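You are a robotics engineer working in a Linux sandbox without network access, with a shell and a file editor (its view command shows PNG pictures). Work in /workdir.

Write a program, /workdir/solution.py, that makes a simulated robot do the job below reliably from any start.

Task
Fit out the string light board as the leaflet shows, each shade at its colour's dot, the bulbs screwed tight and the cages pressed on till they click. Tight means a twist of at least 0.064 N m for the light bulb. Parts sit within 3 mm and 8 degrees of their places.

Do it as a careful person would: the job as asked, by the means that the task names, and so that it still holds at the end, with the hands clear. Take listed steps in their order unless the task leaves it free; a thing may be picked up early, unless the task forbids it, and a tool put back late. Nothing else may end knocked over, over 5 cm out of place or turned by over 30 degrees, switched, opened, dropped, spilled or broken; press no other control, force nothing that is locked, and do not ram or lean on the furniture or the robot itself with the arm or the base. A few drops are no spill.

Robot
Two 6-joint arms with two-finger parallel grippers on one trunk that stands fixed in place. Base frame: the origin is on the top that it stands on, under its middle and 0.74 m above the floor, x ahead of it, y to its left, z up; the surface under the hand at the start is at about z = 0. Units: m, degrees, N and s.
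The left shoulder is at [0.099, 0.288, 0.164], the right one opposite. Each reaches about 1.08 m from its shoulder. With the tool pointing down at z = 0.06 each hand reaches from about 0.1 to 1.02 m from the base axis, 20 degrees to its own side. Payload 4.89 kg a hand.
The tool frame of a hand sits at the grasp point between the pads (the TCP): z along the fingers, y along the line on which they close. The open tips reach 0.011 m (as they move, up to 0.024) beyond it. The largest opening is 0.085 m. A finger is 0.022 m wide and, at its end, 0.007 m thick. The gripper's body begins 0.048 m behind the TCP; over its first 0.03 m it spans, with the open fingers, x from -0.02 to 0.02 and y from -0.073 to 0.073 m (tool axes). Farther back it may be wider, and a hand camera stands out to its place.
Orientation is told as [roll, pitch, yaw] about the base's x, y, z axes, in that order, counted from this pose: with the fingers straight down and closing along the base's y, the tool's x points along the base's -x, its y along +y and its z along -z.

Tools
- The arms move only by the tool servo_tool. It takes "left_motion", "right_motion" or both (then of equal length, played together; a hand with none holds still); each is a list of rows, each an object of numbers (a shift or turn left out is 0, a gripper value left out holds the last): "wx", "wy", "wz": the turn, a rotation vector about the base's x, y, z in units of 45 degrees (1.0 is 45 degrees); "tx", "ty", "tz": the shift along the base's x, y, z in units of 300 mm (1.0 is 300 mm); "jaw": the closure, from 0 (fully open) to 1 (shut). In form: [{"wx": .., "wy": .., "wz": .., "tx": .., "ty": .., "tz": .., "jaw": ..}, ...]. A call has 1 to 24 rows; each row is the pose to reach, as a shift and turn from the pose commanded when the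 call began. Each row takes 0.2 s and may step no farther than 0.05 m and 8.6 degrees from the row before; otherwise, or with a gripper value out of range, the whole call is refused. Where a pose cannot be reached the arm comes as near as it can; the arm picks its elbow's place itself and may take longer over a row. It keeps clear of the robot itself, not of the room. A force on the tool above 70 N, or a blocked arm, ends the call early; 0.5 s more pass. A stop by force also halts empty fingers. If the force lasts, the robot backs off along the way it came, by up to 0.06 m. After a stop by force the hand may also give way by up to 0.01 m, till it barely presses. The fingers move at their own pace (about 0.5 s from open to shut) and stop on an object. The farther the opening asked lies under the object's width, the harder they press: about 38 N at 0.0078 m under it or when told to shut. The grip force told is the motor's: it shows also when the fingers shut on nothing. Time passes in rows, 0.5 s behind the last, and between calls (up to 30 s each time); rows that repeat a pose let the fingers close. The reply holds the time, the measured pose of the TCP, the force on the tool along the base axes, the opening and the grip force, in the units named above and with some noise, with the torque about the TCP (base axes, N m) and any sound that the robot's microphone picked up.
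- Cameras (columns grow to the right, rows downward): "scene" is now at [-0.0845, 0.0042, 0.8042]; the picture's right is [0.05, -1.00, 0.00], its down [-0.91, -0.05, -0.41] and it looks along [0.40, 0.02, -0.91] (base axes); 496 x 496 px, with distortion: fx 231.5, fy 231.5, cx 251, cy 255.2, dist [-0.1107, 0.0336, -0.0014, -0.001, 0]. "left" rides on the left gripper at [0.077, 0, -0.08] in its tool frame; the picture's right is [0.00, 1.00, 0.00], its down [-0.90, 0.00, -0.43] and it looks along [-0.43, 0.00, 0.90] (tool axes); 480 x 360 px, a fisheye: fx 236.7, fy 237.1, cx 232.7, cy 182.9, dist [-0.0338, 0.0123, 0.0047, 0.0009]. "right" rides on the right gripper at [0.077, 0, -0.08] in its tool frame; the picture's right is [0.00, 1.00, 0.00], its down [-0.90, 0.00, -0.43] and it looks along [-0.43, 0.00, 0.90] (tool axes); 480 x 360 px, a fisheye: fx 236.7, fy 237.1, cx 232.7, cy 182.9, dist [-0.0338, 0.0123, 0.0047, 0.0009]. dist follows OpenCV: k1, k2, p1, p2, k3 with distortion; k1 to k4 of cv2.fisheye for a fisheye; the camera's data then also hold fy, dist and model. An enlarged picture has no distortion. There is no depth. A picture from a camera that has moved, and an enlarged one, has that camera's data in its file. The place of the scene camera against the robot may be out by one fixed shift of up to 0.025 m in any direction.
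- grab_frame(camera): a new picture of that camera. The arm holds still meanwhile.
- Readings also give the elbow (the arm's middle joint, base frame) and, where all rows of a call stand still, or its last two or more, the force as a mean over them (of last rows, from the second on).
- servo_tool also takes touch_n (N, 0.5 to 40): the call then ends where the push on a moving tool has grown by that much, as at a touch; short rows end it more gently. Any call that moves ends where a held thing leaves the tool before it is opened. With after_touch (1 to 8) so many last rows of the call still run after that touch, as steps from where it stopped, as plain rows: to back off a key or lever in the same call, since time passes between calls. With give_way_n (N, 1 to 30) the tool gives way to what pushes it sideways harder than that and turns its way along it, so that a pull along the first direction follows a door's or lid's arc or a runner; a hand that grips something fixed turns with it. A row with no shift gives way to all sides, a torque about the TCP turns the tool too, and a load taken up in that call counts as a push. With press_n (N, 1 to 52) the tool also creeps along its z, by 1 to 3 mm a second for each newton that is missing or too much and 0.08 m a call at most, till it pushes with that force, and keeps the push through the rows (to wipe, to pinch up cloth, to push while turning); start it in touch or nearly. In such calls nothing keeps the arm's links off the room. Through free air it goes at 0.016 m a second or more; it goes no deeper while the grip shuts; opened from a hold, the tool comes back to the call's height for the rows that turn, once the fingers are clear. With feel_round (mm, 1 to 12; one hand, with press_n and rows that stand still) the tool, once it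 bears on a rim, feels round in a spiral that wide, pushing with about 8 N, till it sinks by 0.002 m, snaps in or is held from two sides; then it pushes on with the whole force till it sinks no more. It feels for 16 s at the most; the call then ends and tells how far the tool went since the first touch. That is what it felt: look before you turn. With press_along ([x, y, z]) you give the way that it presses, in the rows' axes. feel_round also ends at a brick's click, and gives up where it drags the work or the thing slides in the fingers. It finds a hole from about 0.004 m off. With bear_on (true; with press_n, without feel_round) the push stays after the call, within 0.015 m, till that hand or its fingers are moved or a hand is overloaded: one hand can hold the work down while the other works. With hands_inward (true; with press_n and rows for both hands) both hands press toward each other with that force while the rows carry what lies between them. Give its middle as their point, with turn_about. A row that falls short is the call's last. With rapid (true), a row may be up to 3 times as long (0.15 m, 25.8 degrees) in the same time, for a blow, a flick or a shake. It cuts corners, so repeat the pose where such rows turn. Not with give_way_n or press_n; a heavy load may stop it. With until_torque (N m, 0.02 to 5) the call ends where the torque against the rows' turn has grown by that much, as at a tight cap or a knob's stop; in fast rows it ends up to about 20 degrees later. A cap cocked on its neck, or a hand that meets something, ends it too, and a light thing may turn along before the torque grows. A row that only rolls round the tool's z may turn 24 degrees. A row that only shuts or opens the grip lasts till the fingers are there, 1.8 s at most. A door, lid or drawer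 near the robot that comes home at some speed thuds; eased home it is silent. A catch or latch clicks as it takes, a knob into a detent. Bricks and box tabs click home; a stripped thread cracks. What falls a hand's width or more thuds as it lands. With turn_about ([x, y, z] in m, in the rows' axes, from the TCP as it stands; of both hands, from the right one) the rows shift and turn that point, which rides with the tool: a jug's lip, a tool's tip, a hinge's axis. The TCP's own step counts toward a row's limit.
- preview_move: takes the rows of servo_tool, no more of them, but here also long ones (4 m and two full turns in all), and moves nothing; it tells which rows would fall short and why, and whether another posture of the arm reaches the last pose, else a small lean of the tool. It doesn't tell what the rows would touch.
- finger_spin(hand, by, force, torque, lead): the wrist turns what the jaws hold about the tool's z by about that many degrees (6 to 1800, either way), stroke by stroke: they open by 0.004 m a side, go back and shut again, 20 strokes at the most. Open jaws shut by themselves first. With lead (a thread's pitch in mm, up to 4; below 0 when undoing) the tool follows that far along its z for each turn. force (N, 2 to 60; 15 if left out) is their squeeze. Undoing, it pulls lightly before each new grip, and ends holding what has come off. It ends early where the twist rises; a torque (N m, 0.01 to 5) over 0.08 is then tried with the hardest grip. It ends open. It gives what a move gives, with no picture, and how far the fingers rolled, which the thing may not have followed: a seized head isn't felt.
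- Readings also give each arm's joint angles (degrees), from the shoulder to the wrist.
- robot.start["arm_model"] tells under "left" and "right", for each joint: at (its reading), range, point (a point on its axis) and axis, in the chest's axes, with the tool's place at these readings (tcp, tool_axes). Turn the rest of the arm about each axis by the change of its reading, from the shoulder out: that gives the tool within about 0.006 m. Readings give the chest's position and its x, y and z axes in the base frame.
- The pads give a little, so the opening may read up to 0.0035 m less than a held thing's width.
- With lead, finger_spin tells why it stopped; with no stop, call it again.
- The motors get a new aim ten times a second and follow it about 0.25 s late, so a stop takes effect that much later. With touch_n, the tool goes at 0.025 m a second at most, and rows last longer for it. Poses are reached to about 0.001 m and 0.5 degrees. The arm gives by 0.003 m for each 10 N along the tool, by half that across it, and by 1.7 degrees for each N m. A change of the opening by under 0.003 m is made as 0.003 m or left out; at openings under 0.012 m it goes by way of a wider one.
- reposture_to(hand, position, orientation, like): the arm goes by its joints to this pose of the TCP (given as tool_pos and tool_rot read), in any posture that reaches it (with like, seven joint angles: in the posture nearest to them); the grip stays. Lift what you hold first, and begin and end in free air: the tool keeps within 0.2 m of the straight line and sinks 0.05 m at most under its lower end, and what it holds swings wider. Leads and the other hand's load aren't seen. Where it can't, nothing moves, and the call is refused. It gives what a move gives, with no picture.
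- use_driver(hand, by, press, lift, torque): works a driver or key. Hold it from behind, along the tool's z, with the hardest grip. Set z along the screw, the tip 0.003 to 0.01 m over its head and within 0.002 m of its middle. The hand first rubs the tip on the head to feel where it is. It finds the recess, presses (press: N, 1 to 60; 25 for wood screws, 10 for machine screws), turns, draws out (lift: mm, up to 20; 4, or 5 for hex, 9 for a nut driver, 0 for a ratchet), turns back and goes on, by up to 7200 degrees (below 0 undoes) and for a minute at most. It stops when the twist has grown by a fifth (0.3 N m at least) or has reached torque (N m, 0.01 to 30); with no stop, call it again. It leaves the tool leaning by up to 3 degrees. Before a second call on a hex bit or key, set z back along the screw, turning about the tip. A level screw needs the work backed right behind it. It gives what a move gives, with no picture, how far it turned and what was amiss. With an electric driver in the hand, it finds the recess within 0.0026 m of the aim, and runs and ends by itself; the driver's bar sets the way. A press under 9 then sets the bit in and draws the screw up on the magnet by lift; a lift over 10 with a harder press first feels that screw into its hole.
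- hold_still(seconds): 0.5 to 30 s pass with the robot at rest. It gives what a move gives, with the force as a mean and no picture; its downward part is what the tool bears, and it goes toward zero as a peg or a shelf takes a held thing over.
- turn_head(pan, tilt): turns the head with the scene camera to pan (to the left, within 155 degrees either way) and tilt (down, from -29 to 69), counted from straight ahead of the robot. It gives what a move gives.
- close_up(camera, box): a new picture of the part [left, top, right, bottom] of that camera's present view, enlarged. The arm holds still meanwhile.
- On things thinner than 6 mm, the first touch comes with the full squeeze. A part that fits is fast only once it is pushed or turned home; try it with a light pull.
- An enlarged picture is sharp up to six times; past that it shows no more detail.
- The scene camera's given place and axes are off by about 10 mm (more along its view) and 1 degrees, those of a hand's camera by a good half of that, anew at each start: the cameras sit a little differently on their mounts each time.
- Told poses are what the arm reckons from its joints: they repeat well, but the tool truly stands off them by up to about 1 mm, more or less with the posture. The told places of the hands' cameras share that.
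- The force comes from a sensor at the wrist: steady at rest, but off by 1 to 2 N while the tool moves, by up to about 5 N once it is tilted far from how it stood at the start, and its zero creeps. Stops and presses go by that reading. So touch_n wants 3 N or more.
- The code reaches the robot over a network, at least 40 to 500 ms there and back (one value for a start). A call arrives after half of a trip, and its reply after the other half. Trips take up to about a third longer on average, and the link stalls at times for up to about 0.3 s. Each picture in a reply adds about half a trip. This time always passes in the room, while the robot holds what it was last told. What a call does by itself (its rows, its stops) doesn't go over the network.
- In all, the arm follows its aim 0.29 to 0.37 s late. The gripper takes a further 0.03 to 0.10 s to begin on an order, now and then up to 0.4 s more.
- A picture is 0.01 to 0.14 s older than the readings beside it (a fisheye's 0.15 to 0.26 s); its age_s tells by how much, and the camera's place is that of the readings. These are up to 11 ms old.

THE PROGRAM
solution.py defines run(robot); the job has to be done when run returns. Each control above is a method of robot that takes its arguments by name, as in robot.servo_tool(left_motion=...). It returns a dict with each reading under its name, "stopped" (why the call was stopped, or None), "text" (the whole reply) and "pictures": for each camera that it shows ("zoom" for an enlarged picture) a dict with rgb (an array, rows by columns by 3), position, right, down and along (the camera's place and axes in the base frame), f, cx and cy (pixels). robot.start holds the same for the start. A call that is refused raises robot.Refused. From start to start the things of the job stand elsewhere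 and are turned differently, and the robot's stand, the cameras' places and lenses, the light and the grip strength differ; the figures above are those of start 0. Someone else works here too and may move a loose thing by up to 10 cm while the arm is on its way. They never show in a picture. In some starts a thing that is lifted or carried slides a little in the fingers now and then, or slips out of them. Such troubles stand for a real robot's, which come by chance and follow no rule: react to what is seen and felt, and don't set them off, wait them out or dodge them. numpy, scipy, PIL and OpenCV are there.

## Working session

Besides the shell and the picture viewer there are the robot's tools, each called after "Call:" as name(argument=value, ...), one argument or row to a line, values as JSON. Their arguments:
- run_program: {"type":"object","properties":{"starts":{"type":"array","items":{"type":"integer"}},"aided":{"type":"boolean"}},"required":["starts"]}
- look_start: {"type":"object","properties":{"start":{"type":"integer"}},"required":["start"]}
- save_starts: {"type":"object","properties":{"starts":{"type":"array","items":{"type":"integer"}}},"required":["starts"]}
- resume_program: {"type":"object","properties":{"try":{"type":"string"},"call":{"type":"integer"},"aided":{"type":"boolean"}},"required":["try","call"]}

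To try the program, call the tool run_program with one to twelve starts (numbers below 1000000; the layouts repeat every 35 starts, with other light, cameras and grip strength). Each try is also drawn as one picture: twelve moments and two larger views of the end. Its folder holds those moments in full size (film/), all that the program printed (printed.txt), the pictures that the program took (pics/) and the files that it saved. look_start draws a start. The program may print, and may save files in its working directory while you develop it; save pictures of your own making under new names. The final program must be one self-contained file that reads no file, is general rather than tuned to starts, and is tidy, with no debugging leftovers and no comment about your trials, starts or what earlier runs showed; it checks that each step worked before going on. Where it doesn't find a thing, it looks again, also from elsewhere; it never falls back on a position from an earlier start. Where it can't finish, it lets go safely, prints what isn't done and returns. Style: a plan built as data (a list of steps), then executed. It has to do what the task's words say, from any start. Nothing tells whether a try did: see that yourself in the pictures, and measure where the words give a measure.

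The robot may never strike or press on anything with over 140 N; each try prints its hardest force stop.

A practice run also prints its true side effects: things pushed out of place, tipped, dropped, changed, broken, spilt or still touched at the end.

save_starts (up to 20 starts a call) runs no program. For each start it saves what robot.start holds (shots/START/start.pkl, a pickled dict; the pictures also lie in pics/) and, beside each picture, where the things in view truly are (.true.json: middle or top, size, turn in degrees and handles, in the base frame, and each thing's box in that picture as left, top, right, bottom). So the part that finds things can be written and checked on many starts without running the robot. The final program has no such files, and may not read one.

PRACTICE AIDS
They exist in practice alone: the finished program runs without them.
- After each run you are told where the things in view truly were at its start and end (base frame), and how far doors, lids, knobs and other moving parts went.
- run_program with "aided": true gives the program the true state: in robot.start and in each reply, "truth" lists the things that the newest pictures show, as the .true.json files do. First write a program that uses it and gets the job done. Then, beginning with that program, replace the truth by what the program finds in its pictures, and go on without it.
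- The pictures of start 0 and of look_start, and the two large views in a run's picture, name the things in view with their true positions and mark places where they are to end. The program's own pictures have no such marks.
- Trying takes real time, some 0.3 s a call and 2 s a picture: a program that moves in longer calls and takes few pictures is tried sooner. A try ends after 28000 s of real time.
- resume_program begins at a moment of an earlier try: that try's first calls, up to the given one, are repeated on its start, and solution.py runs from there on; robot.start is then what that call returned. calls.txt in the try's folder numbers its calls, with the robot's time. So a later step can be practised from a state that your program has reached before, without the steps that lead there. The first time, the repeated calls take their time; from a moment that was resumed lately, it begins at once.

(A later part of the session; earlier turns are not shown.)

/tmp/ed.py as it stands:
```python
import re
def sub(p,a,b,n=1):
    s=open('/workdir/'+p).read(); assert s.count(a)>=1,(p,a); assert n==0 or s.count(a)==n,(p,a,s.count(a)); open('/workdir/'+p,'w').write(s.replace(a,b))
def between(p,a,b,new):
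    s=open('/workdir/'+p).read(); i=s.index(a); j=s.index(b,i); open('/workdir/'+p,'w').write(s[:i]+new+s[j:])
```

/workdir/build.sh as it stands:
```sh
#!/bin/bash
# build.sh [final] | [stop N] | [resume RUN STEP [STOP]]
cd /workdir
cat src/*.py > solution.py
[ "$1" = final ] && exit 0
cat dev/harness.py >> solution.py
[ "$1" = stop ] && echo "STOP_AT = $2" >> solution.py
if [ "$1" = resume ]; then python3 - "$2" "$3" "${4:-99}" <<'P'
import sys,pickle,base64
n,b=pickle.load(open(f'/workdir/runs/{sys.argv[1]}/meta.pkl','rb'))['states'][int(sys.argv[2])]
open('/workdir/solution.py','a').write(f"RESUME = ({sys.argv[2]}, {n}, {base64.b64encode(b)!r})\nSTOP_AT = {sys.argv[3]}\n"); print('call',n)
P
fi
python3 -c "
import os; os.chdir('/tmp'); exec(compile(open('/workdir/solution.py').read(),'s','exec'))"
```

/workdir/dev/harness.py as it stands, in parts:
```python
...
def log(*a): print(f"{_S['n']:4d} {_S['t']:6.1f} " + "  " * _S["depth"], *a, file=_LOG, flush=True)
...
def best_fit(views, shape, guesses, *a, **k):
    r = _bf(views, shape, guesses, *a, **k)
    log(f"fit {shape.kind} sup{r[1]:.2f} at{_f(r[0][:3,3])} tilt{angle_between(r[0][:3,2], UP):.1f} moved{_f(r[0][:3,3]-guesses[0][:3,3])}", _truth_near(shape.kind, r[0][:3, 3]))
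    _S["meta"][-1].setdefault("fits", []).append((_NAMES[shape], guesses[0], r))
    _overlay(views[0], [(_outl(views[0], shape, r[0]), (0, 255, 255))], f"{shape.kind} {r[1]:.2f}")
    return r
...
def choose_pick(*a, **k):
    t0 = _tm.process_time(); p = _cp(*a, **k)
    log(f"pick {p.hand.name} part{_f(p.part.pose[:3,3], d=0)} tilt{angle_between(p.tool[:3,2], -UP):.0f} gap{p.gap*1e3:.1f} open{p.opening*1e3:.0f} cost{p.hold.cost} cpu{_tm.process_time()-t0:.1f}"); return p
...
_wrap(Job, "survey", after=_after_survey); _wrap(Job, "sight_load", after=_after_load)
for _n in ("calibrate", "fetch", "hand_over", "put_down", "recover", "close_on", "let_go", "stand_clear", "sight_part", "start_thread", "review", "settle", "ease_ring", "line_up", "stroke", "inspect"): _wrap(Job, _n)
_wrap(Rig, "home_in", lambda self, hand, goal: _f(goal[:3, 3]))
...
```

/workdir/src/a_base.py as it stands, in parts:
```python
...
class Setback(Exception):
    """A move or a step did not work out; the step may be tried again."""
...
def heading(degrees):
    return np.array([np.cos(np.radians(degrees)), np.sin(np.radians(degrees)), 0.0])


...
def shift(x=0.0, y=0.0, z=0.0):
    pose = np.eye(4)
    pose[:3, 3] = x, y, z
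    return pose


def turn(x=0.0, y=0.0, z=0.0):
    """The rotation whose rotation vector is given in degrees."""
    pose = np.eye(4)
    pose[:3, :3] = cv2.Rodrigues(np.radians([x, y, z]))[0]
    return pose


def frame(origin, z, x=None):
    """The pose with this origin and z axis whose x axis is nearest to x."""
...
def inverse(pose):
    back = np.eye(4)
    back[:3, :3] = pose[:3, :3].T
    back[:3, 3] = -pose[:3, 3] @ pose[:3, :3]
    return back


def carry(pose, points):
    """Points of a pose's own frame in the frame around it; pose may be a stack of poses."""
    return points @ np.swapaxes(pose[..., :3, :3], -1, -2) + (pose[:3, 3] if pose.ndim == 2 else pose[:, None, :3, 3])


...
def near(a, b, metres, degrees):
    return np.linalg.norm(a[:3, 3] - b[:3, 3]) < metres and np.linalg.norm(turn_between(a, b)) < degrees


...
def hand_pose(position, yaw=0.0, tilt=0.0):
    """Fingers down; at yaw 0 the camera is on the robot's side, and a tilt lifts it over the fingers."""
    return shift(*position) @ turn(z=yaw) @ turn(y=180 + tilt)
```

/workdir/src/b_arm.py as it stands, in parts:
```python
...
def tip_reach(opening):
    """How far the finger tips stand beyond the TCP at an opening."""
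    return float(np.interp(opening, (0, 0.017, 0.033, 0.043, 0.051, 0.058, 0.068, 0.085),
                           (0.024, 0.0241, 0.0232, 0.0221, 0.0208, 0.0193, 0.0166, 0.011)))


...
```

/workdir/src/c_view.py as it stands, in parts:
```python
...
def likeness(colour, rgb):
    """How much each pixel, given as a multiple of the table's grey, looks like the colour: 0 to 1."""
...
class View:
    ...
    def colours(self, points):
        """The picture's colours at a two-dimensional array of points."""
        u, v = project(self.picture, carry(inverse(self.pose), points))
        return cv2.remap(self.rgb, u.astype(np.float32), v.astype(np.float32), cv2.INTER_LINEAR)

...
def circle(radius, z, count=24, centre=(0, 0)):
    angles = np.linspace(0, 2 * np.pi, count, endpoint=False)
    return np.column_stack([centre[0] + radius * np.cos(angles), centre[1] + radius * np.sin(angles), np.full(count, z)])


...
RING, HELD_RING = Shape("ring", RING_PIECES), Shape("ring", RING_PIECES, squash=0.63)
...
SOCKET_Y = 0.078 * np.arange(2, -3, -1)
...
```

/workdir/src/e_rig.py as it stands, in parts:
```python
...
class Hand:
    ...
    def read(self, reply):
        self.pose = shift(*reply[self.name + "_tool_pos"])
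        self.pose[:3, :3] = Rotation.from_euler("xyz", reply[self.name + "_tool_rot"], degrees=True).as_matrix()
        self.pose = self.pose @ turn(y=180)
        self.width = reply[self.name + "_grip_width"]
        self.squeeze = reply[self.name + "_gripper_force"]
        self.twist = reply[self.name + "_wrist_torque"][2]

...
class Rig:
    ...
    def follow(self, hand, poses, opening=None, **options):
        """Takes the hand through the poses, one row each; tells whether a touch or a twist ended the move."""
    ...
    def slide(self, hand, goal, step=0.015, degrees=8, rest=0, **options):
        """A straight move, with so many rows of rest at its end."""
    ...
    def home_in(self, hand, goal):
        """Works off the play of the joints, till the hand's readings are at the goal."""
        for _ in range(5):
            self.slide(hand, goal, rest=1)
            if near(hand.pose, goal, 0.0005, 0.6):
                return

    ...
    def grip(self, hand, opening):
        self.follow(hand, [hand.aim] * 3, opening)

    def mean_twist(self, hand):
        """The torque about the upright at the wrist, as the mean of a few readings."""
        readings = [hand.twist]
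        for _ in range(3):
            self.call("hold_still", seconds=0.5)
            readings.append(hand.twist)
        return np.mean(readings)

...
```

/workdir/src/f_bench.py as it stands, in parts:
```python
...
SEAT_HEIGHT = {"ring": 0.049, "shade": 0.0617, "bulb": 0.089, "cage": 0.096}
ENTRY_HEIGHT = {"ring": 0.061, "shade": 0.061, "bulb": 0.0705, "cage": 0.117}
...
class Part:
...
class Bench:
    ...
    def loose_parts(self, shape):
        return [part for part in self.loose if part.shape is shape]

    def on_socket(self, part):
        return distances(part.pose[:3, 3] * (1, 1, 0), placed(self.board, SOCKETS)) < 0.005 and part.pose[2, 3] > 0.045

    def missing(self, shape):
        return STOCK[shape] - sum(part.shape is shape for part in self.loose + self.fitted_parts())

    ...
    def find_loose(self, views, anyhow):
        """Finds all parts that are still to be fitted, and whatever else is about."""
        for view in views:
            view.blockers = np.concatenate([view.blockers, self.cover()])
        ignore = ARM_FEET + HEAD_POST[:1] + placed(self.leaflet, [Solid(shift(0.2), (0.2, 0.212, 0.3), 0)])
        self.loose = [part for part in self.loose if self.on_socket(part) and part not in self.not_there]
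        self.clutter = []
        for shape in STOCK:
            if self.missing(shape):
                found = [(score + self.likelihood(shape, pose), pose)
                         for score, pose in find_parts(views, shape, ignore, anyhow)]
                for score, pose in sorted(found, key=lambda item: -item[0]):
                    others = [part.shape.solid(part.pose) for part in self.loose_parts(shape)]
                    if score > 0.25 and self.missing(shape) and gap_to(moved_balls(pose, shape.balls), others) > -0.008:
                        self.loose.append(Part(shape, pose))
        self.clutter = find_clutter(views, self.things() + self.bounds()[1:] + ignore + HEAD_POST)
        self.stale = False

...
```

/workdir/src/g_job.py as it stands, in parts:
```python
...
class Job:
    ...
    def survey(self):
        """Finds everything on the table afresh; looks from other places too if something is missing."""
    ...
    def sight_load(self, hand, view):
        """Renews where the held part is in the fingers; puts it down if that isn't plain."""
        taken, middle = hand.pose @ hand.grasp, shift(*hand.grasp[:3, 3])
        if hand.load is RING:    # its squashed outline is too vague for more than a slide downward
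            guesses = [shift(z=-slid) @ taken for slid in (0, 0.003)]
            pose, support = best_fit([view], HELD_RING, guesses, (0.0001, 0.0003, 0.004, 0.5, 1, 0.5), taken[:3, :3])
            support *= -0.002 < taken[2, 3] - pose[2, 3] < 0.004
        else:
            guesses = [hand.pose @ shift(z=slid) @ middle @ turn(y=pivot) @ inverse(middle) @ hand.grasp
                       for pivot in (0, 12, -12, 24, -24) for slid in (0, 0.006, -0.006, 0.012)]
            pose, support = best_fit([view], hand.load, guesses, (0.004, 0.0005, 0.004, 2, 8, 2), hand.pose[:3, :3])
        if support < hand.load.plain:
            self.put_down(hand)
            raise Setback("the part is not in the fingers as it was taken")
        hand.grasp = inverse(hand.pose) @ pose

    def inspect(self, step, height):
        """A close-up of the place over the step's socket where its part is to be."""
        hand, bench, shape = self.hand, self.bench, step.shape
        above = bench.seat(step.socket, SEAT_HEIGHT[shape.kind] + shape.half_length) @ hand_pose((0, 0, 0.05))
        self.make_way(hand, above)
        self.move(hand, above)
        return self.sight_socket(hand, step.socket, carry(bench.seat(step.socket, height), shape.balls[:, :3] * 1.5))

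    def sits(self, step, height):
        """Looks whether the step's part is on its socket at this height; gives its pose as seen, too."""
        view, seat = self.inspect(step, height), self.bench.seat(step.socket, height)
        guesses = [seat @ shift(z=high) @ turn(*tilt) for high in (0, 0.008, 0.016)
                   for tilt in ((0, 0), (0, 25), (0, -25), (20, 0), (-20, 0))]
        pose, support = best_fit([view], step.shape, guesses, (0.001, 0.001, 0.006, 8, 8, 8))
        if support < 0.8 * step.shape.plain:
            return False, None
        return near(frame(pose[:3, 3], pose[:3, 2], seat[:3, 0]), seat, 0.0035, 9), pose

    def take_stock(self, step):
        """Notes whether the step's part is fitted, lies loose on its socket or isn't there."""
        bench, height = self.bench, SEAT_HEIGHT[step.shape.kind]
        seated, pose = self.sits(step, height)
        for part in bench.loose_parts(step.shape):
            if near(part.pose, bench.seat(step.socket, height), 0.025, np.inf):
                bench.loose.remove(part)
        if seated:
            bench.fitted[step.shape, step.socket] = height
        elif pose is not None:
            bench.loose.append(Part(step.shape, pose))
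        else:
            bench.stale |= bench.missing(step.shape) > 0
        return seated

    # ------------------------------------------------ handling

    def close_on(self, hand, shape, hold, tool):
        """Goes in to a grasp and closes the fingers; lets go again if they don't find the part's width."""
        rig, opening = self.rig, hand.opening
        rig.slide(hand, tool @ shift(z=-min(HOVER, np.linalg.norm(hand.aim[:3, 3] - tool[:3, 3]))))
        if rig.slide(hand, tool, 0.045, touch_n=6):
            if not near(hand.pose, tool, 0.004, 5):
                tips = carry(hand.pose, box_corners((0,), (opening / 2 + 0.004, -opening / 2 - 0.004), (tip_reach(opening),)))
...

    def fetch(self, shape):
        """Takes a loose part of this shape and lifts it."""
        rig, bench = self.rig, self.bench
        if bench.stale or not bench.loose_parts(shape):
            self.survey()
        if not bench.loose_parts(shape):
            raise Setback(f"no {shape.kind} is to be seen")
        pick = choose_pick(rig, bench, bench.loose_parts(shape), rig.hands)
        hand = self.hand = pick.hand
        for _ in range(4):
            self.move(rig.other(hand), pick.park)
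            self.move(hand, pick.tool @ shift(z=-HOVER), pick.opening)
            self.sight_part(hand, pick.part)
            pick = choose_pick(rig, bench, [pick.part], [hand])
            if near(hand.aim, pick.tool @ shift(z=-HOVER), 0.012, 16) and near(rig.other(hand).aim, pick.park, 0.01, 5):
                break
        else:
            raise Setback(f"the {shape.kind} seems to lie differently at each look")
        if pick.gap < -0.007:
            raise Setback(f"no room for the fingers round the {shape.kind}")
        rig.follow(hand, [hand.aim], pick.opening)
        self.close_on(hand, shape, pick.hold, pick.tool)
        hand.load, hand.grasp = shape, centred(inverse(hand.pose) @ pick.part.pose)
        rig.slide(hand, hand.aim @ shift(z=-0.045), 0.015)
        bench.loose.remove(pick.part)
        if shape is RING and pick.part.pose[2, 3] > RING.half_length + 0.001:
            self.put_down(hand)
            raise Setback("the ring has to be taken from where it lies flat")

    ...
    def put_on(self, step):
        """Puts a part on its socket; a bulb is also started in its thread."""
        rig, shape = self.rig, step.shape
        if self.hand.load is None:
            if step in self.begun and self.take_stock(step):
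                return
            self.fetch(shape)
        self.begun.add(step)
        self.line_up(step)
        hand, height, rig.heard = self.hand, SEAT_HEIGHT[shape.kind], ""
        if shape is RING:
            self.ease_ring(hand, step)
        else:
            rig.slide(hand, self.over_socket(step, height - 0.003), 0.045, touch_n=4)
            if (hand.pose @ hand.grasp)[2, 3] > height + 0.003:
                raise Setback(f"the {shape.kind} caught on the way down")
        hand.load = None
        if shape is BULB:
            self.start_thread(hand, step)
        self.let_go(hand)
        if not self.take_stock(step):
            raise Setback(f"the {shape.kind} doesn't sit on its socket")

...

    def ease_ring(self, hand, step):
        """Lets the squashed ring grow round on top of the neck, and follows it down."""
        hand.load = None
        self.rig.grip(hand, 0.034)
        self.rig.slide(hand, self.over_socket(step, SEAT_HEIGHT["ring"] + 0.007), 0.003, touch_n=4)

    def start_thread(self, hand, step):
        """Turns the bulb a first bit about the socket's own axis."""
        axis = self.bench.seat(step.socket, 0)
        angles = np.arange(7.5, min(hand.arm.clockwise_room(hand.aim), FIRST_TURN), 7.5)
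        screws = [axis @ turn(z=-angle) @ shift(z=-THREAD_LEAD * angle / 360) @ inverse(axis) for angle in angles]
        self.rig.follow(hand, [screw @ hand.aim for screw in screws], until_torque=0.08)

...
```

Call:
resume_program(
  try="016_start4",
  call=81,
  aided=true,
)

```text
start 4: the program ran to its end; ended at 174 s after 15 calls; force stops 0; side effects: none; picture: runs/019_start4/film.png
truly, at the start (base frame, m): light board middle [0.357, -0.029, 0.031], turned -91.0 degrees; sealing ring middle [0.099, 0.047, 0.004], turned -99.0 degrees; red shade middle [0.188, -0.369, 0.009], turned 14.0 degrees; sealing ring middle [0.17, 0.075, 0.004], turned -164.0 degrees; yellow shade middle [0.207, 0.198, 0.009], turned -153.0 degrees; sealing ring middle [0.272, 0.089, 0.004], turned -106.0 degrees; green shade middle [0.207, 0.325, 0.009], turned 169.0 degrees; sealing ring middle [0.259, 0.007, 0.004], turned 170.0 degrees; blue shade middle [0.228, -0.234, 0.009], turned 171.0 degrees; sealing ring middle [0.258, -0.054, 0.004], turned -167.0 degrees; pink shade middle [0.385, 0.401, 0.009], turned -35.0 degrees; light bulb middle [0.475, 0.152, 0.044], turned -88.0 degrees; bulb cage middle [0.325, 0.279, 0.025], turned 132.0 degrees; light bulb middle [0.477, 0.094, 0.044], turned -88.0 degrees; bulb cage middle [0.548, 0.361, 0.025], turned 133.0 degrees; light bulb middle [0.479, 0.036, 0.044], turned -88.0 degrees
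truly, at the end (base frame, m): light board middle [0.357, -0.029, 0.031], turned -91.0 degrees; sealing ring middle [0.099, 0.047, 0.004], turned -99.0 degrees; red shade middle [0.188, -0.369, 0.009], turned 14.0 degrees; sealing ring middle [0.17, 0.075, 0.004], turned -164.0 degrees; yellow shade middle [0.207, 0.198, 0.009], turned -153.0 degrees; sealing ring middle [0.36, 0.141, 0.049], turned 46.0 degrees; green shade middle [0.207, 0.325, 0.009], turned 169.0 degrees; sealing ring middle [0.259, 0.007, 0.004], turned 170.0 degrees; blue shade middle [0.228, -0.234, 0.009], turned 171.0 degrees; sealing ring middle [0.258, -0.054, 0.004], turned -167.0 degrees; pink shade middle [0.385, 0.401, 0.009], turned -35.0 degrees; light bulb middle [0.475, 0.152, 0.044], turned -88.0 degrees; bulb cage middle [0.325, 0.279, 0.025], turned 132.0 degrees; light bulb middle [0.477, 0.094, 0.044], turned -88.0 degrees; bulb cage middle [0.548, 0.361, 0.025], turned 133.0 degrees; light bulb middle [0.479, 0.036, 0.044], turned -88.0 degrees
sits False [([0.356, 0.14, 0.058], 35)]
sits True [([0.36, 0.141, 0.049], 0)]
```

```bash
cd /workdir && cut -c1-130 runs/019_start4/log.txt | head -40
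```

```text
   2  154.0  . still l:Tz0.020 Fz0.7 r:Tz0.000 Fz0.4 
   2  154.0  sits ring 0
   2  154.0    inspect 
   3  154.0      fit board sup0.98 moved(-0.0,0.3) 0.02deg
   3  154.0    fit ring sup0.58 at(358.5,140.0,55.1) tilt26.7 moved(-0.8,-0.9,6.1) err(2.5,-0.0,-2.9) tilt35 yaw65.0
   3  154.0  -> False
   4  156.3  . L 3r (359.3,141.9,103.5) (0,0,-1) w12.3 g0.1 F(0.0,0.5,0.8) Tz0.020   
   5  157.2  . L 1r (359.4,140.7,97.9) (-0,-0,-1) w12.3 g0.1 F(-0.4,0.4,-0.2) Tz0.020   
   6  159.2  . L 6r (355.3,143.0,94.7) (-0,-0,-1) w12.3 g0.1 F(1.1,0.4,0.3) Tz0.020   
   7  161.2  . L 6r (363.0,137.9,93.8) (-0,-0,-1) w12.3 g0.1 F(0.0,-0.2,0.0) Tz0.010   
   8  163.2  . L 6r (355.7,143.8,93.0) (-0,-0,-1) w12.3 g1.1 F(2.9,1.9,2.7) Tz-0.010   
   9  165.2  . L 6r (363.7,138.1,91.1) (-0,-0,-1) w12.3 g0.0 F(0.4,-0.6,-0.1) Tz0.000   
  10  167.2  . L 6r (354.5,143.1,90.1) (-0,-0,-1) w12.3 g0.1 F(0.5,0.2,0.0) Tz0.000   
  11  169.2  . L 6r (363.8,138.2,88.6) (-0,-0,-1) w12.3 g0.0 F(-0.5,0.0,0.1) Tz0.010   
  12  171.2  . L 6r (355.2,143.4,88.1) (-0,-0,-1) w12.3 g0.0 F(0.7,0.4,-0.1) Tz0.020   
  13  173.1  . L 6r (363.4,137.9,88.1) (-0,-0,-1) w12.3 g0.1 F(-0.2,0.6,-0.3) Tz-0.010   
  14  174.1  . L 1r (359.1,140.5,102.2) (-0,-0,-1) w12.3 g0.0 F(0.3,0.4,-0.5) Tz-0.020   
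  14  174.1  sits ring 0
  14  174.1    inspect 
  15  174.1      fit board sup0.98 moved(0.1,0.3) 0.01deg
  15  174.1    fit ring sup0.83 at(359.7,141.0,49.6) tilt1.3 moved(0.4,-0.2,0.6) err(-0.3,0.0,0.6) tilt0 yaw46.0
  15  174.1  -> True
```

```bash
cd /workdir && cat > /tmp/e3.py <<'EOF'
exec(open('/tmp/ed.py').read())
between('src/g_job.py','    def sits','    # ------------------------------------------------ handling','''    def sits(self, step, height):
        """Looks whether the step's part is on its socket at this height; gives its pose too, if it is there at all."""
        shape, view = step.shape, self.inspect(step, height)
        seat = self.bench.seat(step.socket, height)
        guesses = [seat @ shift(z=high) @ turn(*tilt) for high in (0, 0.008, 0.016)
                   for tilt in ((0, 0), (0, 30), (0, -30), (25, 0), (-25, 0))]
        pose, support = best_fit([view], shape, guesses, (0.0015, 0.0015, 0.006, 8, 8, 8))
        if support > 0.8 * shape.plain:
            return near(frame(pose[:3, 3], pose[:3, 2], seat[:3, 0]), seat, 0.0035, 9), pose
        around = carry(seat, circle(0.8 * shape.radius, 0.008))[None]
        return False, pose if shape.flat and likeness(shape.colour, view.colours(around)).mean() > 0.25 else None

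    def take_stock(self, step):
        """Notes whether the step's part is fitted, lies loose on its socket or isn't there; rights a cocked ring."""
        bench, height = self.bench, SEAT_HEIGHT[step.shape.kind]
        seated, pose = self.sits(step, height)
        for _ in range(2):
            if step.shape is RING and not seated and pose is not None:
                self.rub_ring(step)
                seated, pose = self.sits(step, height)
        bench.loose = [part for part in bench.loose if bench.socket_under(part) != step.socket]
        if seated:
            bench.fitted[step.shape, step.socket] = height
        elif pose is not None:
            bench.loose.append(Part(step.shape, pose))
        else:
            bench.stale |= bench.missing(step.shape) > 0
        return seated

''')
between('src/g_job.py','    def ease_ring','    def start_thread','''    def rub_ring(self, step):
        """Rubs a ring that hangs cocked on the neck with the finger tips, in sinking circles, so that it slips on."""
        rig, hand, opening = self.rig, self.hand, 0.012
        top = self.bench.seat(step.socket, ENTRY_HEIGHT["ring"] + tip_reach(opening)) @ hand_pose((0, 0, 0))
        rig.grip(hand, opening)
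        rig.slide(hand, top @ shift(z=-0.013))
        rig.follow(hand, [top @ shift(*0.005 * heading(angle)[:2], -np.interp(angle, (0, 1080), (0.011, 0.003)))
                          for angle in range(0, 1440, 30)])
        rig.slide(hand, top @ shift(z=-0.018), opening=0.05)

''')
sub('src/g_job.py','''        if shape is RING:
            self.ease_ring(hand, step)
        else:
''','''        if shape is RING:    # squashed by the fingers, it fits over the neck only as they open
            rig.grip(hand, 2 * RING.radius)
        else:
''')
sub('src/g_job.py','''(0.0001, 0.0003, 0.004, 0.5, 1, 0.5), taken[:3, :3])
            support *= -0.002 < taken[2, 3] - pose[2, 3] < 0.004''','''(0.0003, 0.0003, 0.0005, 0.5, 1, 0.5), taken[:3, :3])
            support *= near(taken, pose, 0.004, 10)''')
sub('src/g_job.py','''# its squashed outline is too vague for more than a slide downward''','''# its squashed outline is too vague to be trusted far''')
sub('src/g_job.py','''    def fetch(self, shape):
        """Takes a loose part of this shape and lifts it."""
        rig, bench = self.rig, self.bench
        if bench.stale or not bench.loose_parts(shape):
            self.survey()
        if not bench.loose_parts(shape):
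            raise Setback(f"no {shape.kind} is to be seen")
        pick = choose_pick(rig, bench, bench.loose_parts(shape), rig.hands)
''','''    def fetch(self, step):
        """Takes a loose part for the step and lifts it: the one that lies on its socket, if any does."""
        rig, bench, shape = self.rig, self.bench, step.shape
        if bench.stale or not bench.loose_parts(shape):
            self.survey()
        parts = bench.loose_parts(shape)
        if not parts:
            raise Setback(f"no {shape.kind} is to be seen")
        pick = choose_pick(rig, bench, [part for part in parts if bench.socket_under(part) == step.socket] or parts, rig.hands)
''')
sub('src/g_job.py','self.fetch(shape)','self.fetch(step)')
between('src/f_bench.py','    def on_socket','    def missing','''    def socket_under(self, part):
        """The socket that a loose part lies on, or None."""
        x, y, z = carry(inverse(self.board), part.pose[:3, 3])
        return next((k for k in range(5) if np.hypot(x, y - SOCKET_Y[k]) < 0.015 and z > 0.045), None)

''')
sub('src/f_bench.py','self.on_socket(part) and part','self.socket_under(part) is not None and part')
sub('src/e_rig.py','''        for _ in range(5):
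            self.slide(hand, goal, rest=1)
            if near(hand.pose, goal, 0.0005, 0.6):''','''        for _ in range(3):
            self.slide(hand, goal, rest=1)
            if near(hand.pose, goal, 0.0006, 1):''')
sub('dev/harness.py','"ease_ring"','"rub_ring"')
EOF
python3 /tmp/e3.py && ./build.sh
```

```text
(no output)
```

Call:
run_program(
  starts=[2,4,7],
  aided=true,
)

```text
start 2: the program ran to its end; ended at 1541 s after 928 calls; force stops 0; side effects: sl bulb1 on the floor; picture: runs/020_start2/film.png
truly, at the start (base frame, m): light board middle [0.37, -0.07, 0.031], turned -90.0 degrees; sealing ring middle [0.103, -0.017, 0.004], turned -71.0 degrees; red shade middle [0.23, -0.425, 0.009], turned 158.0 degrees; sealing ring middle [0.194, -0.031, 0.004], turned -128.0 degrees; yellow shade middle [0.207, 0.159, 0.009], turned 95.0 degrees; sealing ring middle [0.27, -0.033, 0.004], turned 141.0 degrees; green shade middle [0.254, 0.236, 0.009], turned -87.0 degrees; sealing ring middle [0.274, -0.13, 0.004], turned 16.0 degrees; blue shade middle [0.24, -0.275, 0.009], turned -110.0 degrees; sealing ring middle [0.182, -0.118, 0.004], turned -82.0 degrees; pink shade middle [0.128, 0.266, 0.009], turned -111.0 degrees; light bulb middle [0.469, 0.101, 0.019], turned 158.0 degrees; bulb cage middle [0.365, 0.235, 0.038], turned -90.0 degrees; light bulb middle [0.468, -0.029, 0.044], turned -89.0 degrees; bulb cage middle [0.343, 0.301, 0.025], turned 176.0 degrees; light bulb middle [0.469, -0.087, 0.044], turned -89.0 degrees
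truly, at the end (base frame, m): light board middle [0.371, -0.066, 0.031], turned -90.0 degrees; sealing ring middle [0.37, -0.208, 0.049], turned -71.0 degrees; red shade middle [0.371, 0.103, 0.062], turned 180.0 degrees; sealing ring middle [0.37, 0.026, 0.049], turned -132.0 degrees; yellow shade middle [0.371, 0.027, 0.062], turned 98.0 degrees; sealing ring middle [0.372, 0.103, 0.049], turned -45.0 degrees; green shade middle [0.371, -0.053, 0.062], turned -87.0 degrees; sealing ring middle [0.371, -0.051, 0.049], turned 16.0 degrees; blue shade middle [0.371, -0.13, 0.062], turned -171.0 degrees; sealing ring middle [0.371, -0.129, 0.049], turned -84.0 degrees; pink shade middle [0.371, -0.207, 0.062], turned 99.0 degrees; light bulb middle [0.469, 0.101, 0.019], turned 158.0 degrees; bulb cage middle [0.365, 0.235, 0.038], turned -90.0 degrees; light bulb middle [0.304, -0.216, -0.718], turned 92.0 degrees; bulb cage middle [0.343, 0.301, 0.025], turned 176.0 degrees; light bulb middle [0.469, -0.087, 0.044], turned -88.0 degrees
put_on: the ring doesn't sit on its socket
put_on: the fingers didn't find the ring
put_on: the fingers didn't find the ring
put_on: the fingers didn't find the ring
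put_on: the fingers didn't find the ring
put_on: the fingers didn't find the ring
put_on: the bulb caught on the way down
put_on: the bulb doesn't sit on its socket
ABORTED
calls 928 t 1541 pics 97 cpu 46

start 4: the program ran to its end; ended at 980 s after 461 calls; force stops 0; side effects: none; picture: runs/020_start4/film.png
truly, at the start (base frame, m): light board middle [0.357, -0.029, 0.031], turned -91.0 degrees; sealing ring middle [0.099, 0.047, 0.004], turned -99.0 degrees; red shade middle [0.188, -0.369, 0.009], turned 14.0 degrees; sealing ring middle [0.17, 0.075, 0.004], turned -164.0 degrees; yellow shade middle [0.207, 0.198, 0.009], turned -153.0 degrees; sealing ring middle [0.272, 0.089, 0.004], turned -106.0 degrees; green shade middle [0.207, 0.325, 0.009], turned 169.0 degrees; sealing ring middle [0.259, 0.007, 0.004], turned 170.0 degrees; blue shade middle [0.228, -0.234, 0.009], turned 171.0 degrees; sealing ring middle [0.258, -0.054, 0.004], turned -167.0 degrees; pink shade middle [0.385, 0.401, 0.009], turned -35.0 degrees; light bulb middle [0.475, 0.152, 0.044], turned -88.0 degrees; bulb cage middle [0.325, 0.279, 0.025], turned 132.0 degrees; light bulb middle [0.477, 0.094, 0.044], turned -88.0 degrees; bulb cage middle [0.548, 0.361, 0.025], turned 133.0 degrees; light bulb middle [0.479, 0.036, 0.044], turned -88.0 degrees
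truly, at the end (base frame, m): light board middle [0.36, -0.028, 0.031], turned -91.0 degrees; sealing ring middle [0.36, -0.091, 0.049], turned 15.0 degrees; red shade middle [0.188, -0.369, 0.009], turned 14.0 degrees; sealing ring middle [0.361, -0.013, 0.049], turned -172.0 degrees; yellow shade middle [0.207, 0.198, 0.009], turned -153.0 degrees; sealing ring middle [0.213, 0.045, 0.017], turned -91.0 degrees; green shade middle [0.207, 0.325, 0.009], turned 169.0 degrees; sealing ring middle [0.363, 0.065, 0.049], turned 176.0 degrees; blue shade middle [0.228, -0.234, 0.009], turned 171.0 degrees; sealing ring middle [0.365, 0.143, 0.049], turned -120.0 degrees; pink shade middle [0.385, 0.401, 0.009], turned -35.0 degrees; light bulb middle [0.475, 0.152, 0.044], turned -88.0 degrees; bulb cage middle [0.325, 0.279, 0.025], turned 132.0 degrees; light bulb middle [0.477, 0.094, 0.044], turned -88.0 degrees; bulb cage middle [0.548, 0.361, 0.025], turned 133.0 degrees; light bulb middle [0.479, 0.036, 0.044], turned -88.0 degrees
put_on: the ring doesn't sit on its socket
put_on: the ring is not where it was seen
put_on: the ring is not where it was seen
put_on: the fingers didn't find the ring
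put_on: the ring seems to lie differently at each look
put_on: the ring seems to lie differently at each look
put_on: the ring seems to lie differently at each look
put_on: stopped in row 13 (left hand): the held thing left the tool; the commanded pose is now the measured one
ABORTED
calls 461 t 980 pics 167 cpu 213

start 7: the program ran to its end; ended at 920 s after 428 calls; force stops 0; side effects: sl seal2 is still touched; picture: runs/020_start7/film.png
truly, at the start (base frame, m): light board middle [0.358, -0.074, 0.031], turned -91.0 degrees; sealing ring middle [0.14, -0.027, 0.004], turned -90.0 degrees; red shade middle [0.268, -0.42, 0.009], turned -141.0 degrees; sealing ring middle [0.208, -0.003, 0.004], turned -93.0 degrees; yellow shade middle [0.23, 0.146, 0.009], turned 175.0 degrees; sealing ring middle [0.262, -0.112, 0.004], turned -143.0 degrees; green shade middle [0.136, 0.27, 0.009], turned -78.0 degrees; sealing ring middle [0.181, -0.094, 0.004], turned 169.0 degrees; blue shade middle [0.247, -0.291, 0.009], turned 172.0 degrees; sealing ring middle [0.231, -0.202, 0.004], turned -32.0 degrees; pink shade middle [0.201, 0.362, 0.009], turned -77.0 degrees; light bulb middle [0.449, 0.057, 0.044], turned -81.0 degrees; bulb cage middle [0.293, 0.26, 0.025], turned -40.0 degrees; light bulb middle [0.458, -0.001, 0.044], turned -81.0 degrees; bulb cage middle [0.419, 0.246, 0.025], turned 94.0 degrees; light bulb middle [0.466, -0.058, 0.044], turned -81.0 degrees
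truly, at the end (base frame, m): light board middle [0.359, -0.074, 0.031], turned -91.0 degrees; sealing ring middle [0.36, 0.018, 0.049], turned -118.0 degrees; red shade middle [0.268, -0.42, 0.009], turned -141.0 degrees; sealing ring middle [0.338, 0.137, 0.024], turned 9.0 degrees; yellow shade middle [0.23, 0.146, 0.009], turned 175.0 degrees; sealing ring middle [0.244, -0.143, 0.004], turned 95.0 degrees; green shade middle [0.136, 0.27, 0.009], turned -78.0 degrees; sealing ring middle [0.362, 0.097, 0.049], turned -94.0 degrees; blue shade middle [0.247, -0.291, 0.009], turned 172.0 degrees; sealing ring middle [0.383, 0.047, 0.027], turned 43.0 degrees; pink shade middle [0.201, 0.362, 0.009], turned -77.0 degrees; light bulb middle [0.449, 0.057, 0.044], turned -81.0 degrees; bulb cage middle [0.293, 0.26, 0.025], turned -40.0 degrees; light bulb middle [0.458, -0.001, 0.044], turned -81.0 degrees; bulb cage middle [0.419, 0.246, 0.025], turned 94.0 degrees; light bulb middle [0.466, -0.058, 0.044], turned -81.0 degrees
put_on: the ring doesn't sit on its socket
put_on: the ring doesn't sit on its socket
put_on: the ring doesn't sit on its socket
put_on: the fingers didn't find the ring
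put_on: the fingers didn't find the ring
put_on: the fingers didn't find the ring
put_on: stopped in row 3 (right hand): the held thing left the tool; the commanded pose is now the measured one
put_on: the ring is not where it was seen
ABORTED
calls 428 t 920 pics 139 cpu 165
```

```bash
cd /workdir; cat > tools/brief.sh <<'EOF'
#!/bin/bash
# brief.sh RUN [FROM_STEP] [LINES]
awk -v k="=== step ${2:-0}\$" '$0 ~ k {f=1} f' /workdir/runs/$1/log.txt | grep -E "===|fit (ring|shade|bulb|cage)|SETBACK|rub_|->|put_down|hand_over|survey|REFUSED" | sed -E 's/^ *([0-9]+) +[0-9.]+ +/\1 /; s/ yaw[-0-9.]+//; s/moved/mv/' | cut -c1-120 | head -${3:-60}
EOF
chmod +x tools/brief.sh; for s in 4 7; do echo "--- $s"; tools/brief.sh 020_start$s 0 62; done
```

```text
--- 4
63 === step 0
65 fit ring sup1.00 at(270.9,88.6,4.2) tilt1.5 mv(-1.1,-0.4,0.2) err(-1.1,-0.4,0.2) tilt0
73 fit ring sup0.97 at(359.5,140.4,73.5) tilt0.4 mv(-0.0,-0.1,0.0) err(0.5,-0.6,-0.5) tilt0
80 fit ring sup0.88 at(359.1,138.5,57.4) tilt29.9 mv(-0.2,-2.6,8.4) err(0.1,0.5,-0.6) tilt35
80 -> False
80 rub_ring 
86 fit ring sup0.17 at(362.7,142.0,59.5) tilt24.4 mv(0.1,-0.6,10.4) err(-0.3,12.0,5.5) tilt61
86 -> False
86 rub_ring 
92 fit ring sup0.05 at(362.8,142.1,55.7) tilt25.4 mv(-0.2,-0.2,6.7) err(-31.2,57.1,31.7) tilt180
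92 -> False
92 SETBACK the ring doesn't sit on its socket
95 fit ring sup0.05 at(362.5,142.5,46.3) tilt0.7 mv(-0.3,-0.0,-2.7) err(-31.5,57.5,22.3) tilt180
95 -> False
95 survey 
151 fit ring sup1.00 at(260.0,-55.1,4.3) tilt1.8 mv(2.0,-0.1,0.3) err(2.0,-1.1,0.3) tilt0
158 fit ring sup0.57 at(363.1,142.8,72.5) tilt0.2 mv(-0.1,-0.0,-0.1) err(3.1,-0.2,-0.5) tilt0
166 fit ring sup0.80 at(364.1,141.0,55.9) tilt30.2 mv(-0.5,-1.6,7.0) err(3.1,0.0,-2.1) tilt32
166 -> False
166 rub_ring 
172 fit ring sup0.82 at(364.5,142.8,49.7) tilt0.8 mv(-0.3,0.1,0.7) err(1.5,-0.2,0.7) tilt0
172 -> True
172 === step 1
174 fit ring sup1.00 at(261.0,6.3,3.9) tilt1.7 mv(1.0,0.3,-0.1) err(2.0,-0.7,-0.1) tilt0
181 fit ring sup0.80 at(363.3,64.2,73.5) tilt0.3 mv(-0.0,-0.0,-0.0) err(2.3,0.2,0.5) tilt0
187 fit ring sup0.82 at(363.1,62.7,58.6) tilt29.3 mv(-0.2,-1.8,9.6) err(1.1,-0.3,1.6) tilt30
187 -> False
187 rub_ring 
193 fit ring sup0.78 at(362.8,65.8,49.2) tilt2.3 mv(-0.2,1.3,0.2) err(1.8,-0.2,0.2) tilt0
193 -> True
193 === step 2
195 fit ring sup1.00 at(171.6,74.8,4.1) tilt1.7 mv(0.6,-0.2,0.1) err(1.6,-0.2,0.1) tilt0
202 fit ring sup0.77 at(361.3,-13.8,73.0) tilt0.4 mv(0.0,-0.0,0.1) err(1.3,0.2,0.0) tilt0
210 fit ring sup0.92 at(361.9,-15.3,58.3) tilt28.4 mv(0.4,-2.0,9.3) err(1.9,-0.3,0.3) tilt28
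210 -> False
210 rub_ring 
216 fit ring sup0.84 at(360.8,-12.7,48.7) tilt2.0 mv(-0.4,0.6,-0.3) err(1.8,-0.7,-0.3) tilt0
216 -> True
216 === step 3
218 fit ring sup0.00 at(171.0,75.0,15.4) tilt45.0 mv(0.0,0.0,0.0) err(72.0,28.0,11.4) tilt0
218 fit ring sup0.01 at(155.9,55.0,33.2) tilt90.7 mv(-15.1,-20.0,17.8) err(56.9,8.0,29.2) tilt0
218 SETBACK the ring is not where it was seen
219 survey 
275 fit ring sup1.00 at(100.3,45.4,3.8) tilt1.7 mv(1.3,-0.6,-0.2) err(1.3,-1.6,-0.2) tilt0
283 fit ring sup0.59 at(359.2,-92.5,72.4) tilt0.2 mv(0.1,-0.0,0.2) err(1.2,-0.5,-0.6) tilt0
291 fit ring sup0.72 at(360.0,-93.7,64.2) tilt26.8 mv(0.1,-2.3,15.2) err(1.0,-0.7,6.2) tilt31
291 -> False
291 rub_ring 
297 fit ring sup0.83 at(359.3,-91.0,49.1) tilt1.4 mv(-0.4,0.2,0.1) err(1.3,0.0,0.1) tilt0
297 -> True
297 === step 4
299 fit ring sup0.00 at(102.0,47.0,15.4) tilt45.0 mv(0.0,0.0,0.0) err(-259.0,-19.0,-33.6) tilt0
299 fit ring sup0.00 at(102.0,47.0,15.4) tilt45.0 mv(0.0,0.0,0.0) err(-259.0,-19.0,-33.6) tilt0
299 SETBACK the ring is not where it was seen
300 survey 
356 fit ring sup0.84 at(393.2,85.0,24.1) tilt1.4 mv(0.2,1.0,0.1) err(-0.8,-0.0,0.1) tilt180
361 SETBACK the fingers didn't find the ring
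364 fit ring sup0.34 at(371.1,76.5,4.3) tilt1.9 mv(-22.2,-8.5,-19.8) err(8.1,11.5,-44.7) tilt0
364 fit ring sup0.74 at(411.0,77.8,32.7) tilt91.9 mv(17.7,-7.2,8.6) err(-9.0,-7.2,15.7) tilt90
366 fit ring sup0.30 at(420.8,83.3,3.8) tilt1.4 mv(9.9,5.5,-28.9) err(0.8,-1.7,-13.2) tilt90
366 fit ring sup0.71 at(420.7,83.9,16.4) tilt40.8 mv(9.7,6.1,-16.3) err(0.7,-1.1,-0.6) tilt90
368 fit ring sup0.23 at(439.3,88.7,4.1) tilt1.3 mv(18.7,4.8,-12.2) err(19.3,3.7,-12.9) tilt90
--- 7
63 === step 0
65 fit ring sup1.00 at(207.4,-3.2,3.9) tilt1.5 mv(0.4,0.8,-0.1) err(-0.6,-0.2,-0.1) tilt0
73 fit ring sup0.67 at(359.6,95.7,70.2) tilt0.4 mv(0.1,0.0,-2.8) err(1.6,0.7,-2.8) tilt0
79 fit ring sup0.91 at(358.5,99.1,58.1) tilt25.6 mv(-1.1,2.4,9.1) err(0.5,1.1,-0.9) tilt30
79 -> False
79 rub_ring 
85 fit ring sup0.22 at(361.7,98.2,48.0) tilt30.2 mv(-0.1,0.5,-1.0) err(3.7,-6.8,-9.0) tilt44
85 -> False
85 rub_ring 
91 fit ring sup0.21 at(361.1,98.0,66.6) tilt29.7 mv(0.1,0.4,17.6) err(2.1,-10.0,11.6) tilt56
91 -> False
91 SETBACK the ring doesn't sit on its socket
94 fit ring sup0.20 at(361.4,97.7,66.5) tilt29.3 mv(0.1,0.3,17.5) err(2.4,-10.3,11.5) tilt56
94 -> False
94 rub_ring 
100 fit ring sup0.07 at(361.1,97.2,48.9) tilt25.0 mv(-0.0,-0.2,-0.1) err(23.1,-39.8,24.9) tilt180
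100 -> False
100 survey 
156 fit ring sup1.00 at(230.5,-203.7,4.1) tilt1.6 mv(0.5,-0.7,0.1) err(-0.5,-1.7,0.1) tilt0
163 fit ring sup0.55 at(360.8,96.1,70.4) tilt0.3 mv(0.0,-0.0,-2.9) err(1.8,0.1,-3.6) tilt0
169 fit ring sup0.52 at(360.9,94.2,55.9) tilt24.6 mv(0.3,-1.4,6.9) err(2.9,1.2,-2.1) tilt36
169 -> False
169 rub_ring 
175 fit ring sup0.17 at(361.2,95.6,52.0) tilt25.6 mv(0.1,-0.2,3.0) err(0.2,10.6,-2.0) tilt58
175 -> False
175 rub_ring 
181 fit ring sup0.19 at(361.1,95.1,59.8) tilt29.7 mv(0.1,-0.7,10.8) err(-1.9,14.1,8.8) tilt72
181 -> False
181 SETBACK the ring doesn't sit on its socket
184 fit ring sup0.17 at(361.3,95.9,63.7) tilt23.9 mv(-0.0,0.4,14.7) err(-1.7,14.9,12.7) tilt72
184 -> False
184 rub_ring 
190 fit ring sup0.05 at(361.1,95.5,47.8) tilt25.3 mv(-0.1,-0.0,-1.2) err(23.1,-41.5,23.8) tilt180
190 -> False
190 survey 
244 fit ring sup1.00 at(180.3,-95.7,4.2) tilt1.5 mv(0.3,-0.7,0.2) err(-0.7,-1.7,0.2) tilt0
251 fit ring sup0.54 at(360.6,96.1,69.9) tilt0.3 mv(0.1,-0.0,-2.8) err(1.6,0.1,-3.1) tilt0
257 fit ring sup0.70 at(360.9,93.6,55.7) tilt3.5 mv(-0.3,-2.1,6.7) err(0.9,-0.4,-2.3) tilt34
257 -> False
257 rub_ring 
263 fit ring sup0.81 at(361.2,96.8,49.9) tilt1.0 mv(-0.0,1.1,0.8) err(-0.8,-1.2,0.9) tilt0
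263 -> True
263 === step 1
265 fit ring sup1.00 at(139.2,-27.5,4.1) tilt1.4 mv(0.2,-0.5,0.1) err(-0.8,-0.5,0.1) tilt0
272 fit ring sup0.70 at(360.5,17.8,72.8) tilt0.2 mv(-0.0,-0.1,-0.1) err(-0.5,-0.2,-0.2) tilt0
278 fit ring sup0.64 at(360.3,15.4,55.9) tilt25.2 mv(0.3,-2.2,6.9) err(1.3,-0.6,-2.1) tilt34
278 -> False
278 rub_ring 
284 fit ring sup0.84 at(359.8,17.2,56.5) tilt17.2 mv(-0.1,-0.4,7.5) err(-0.2,-0.8,0.5) tilt14
284 -> False
284 rub_ring 
290 fit ring sup0.83 at(359.8,17.5,56.2) tilt16.5 mv(-0.2,-0.3,7.2) err(-0.2,-0.5,0.2) tilt13
290 -> False
290 SETBACK the ring doesn't sit on its socket
293 fit ring sup0.84 at(359.6,17.5,56.2) tilt16.3 mv(-0.2,-0.4,7.2) err(-0.4,-0.5,0.2) tilt13
293 -> False
293 rub_ring 
299 fit ring sup0.84 at(359.4,17.3,57.9) tilt3.4 mv(-0.6,-0.5,8.9) err(-0.6,-0.7,1.9) tilt13
299 -> False
299 rub_ring 
305 fit ring sup0.83 at(359.6,17.3,56.2) tilt16.9 mv(-0.2,-0.3,7.2) err(-0.4,-0.7,0.2) tilt13
305 -> False
```

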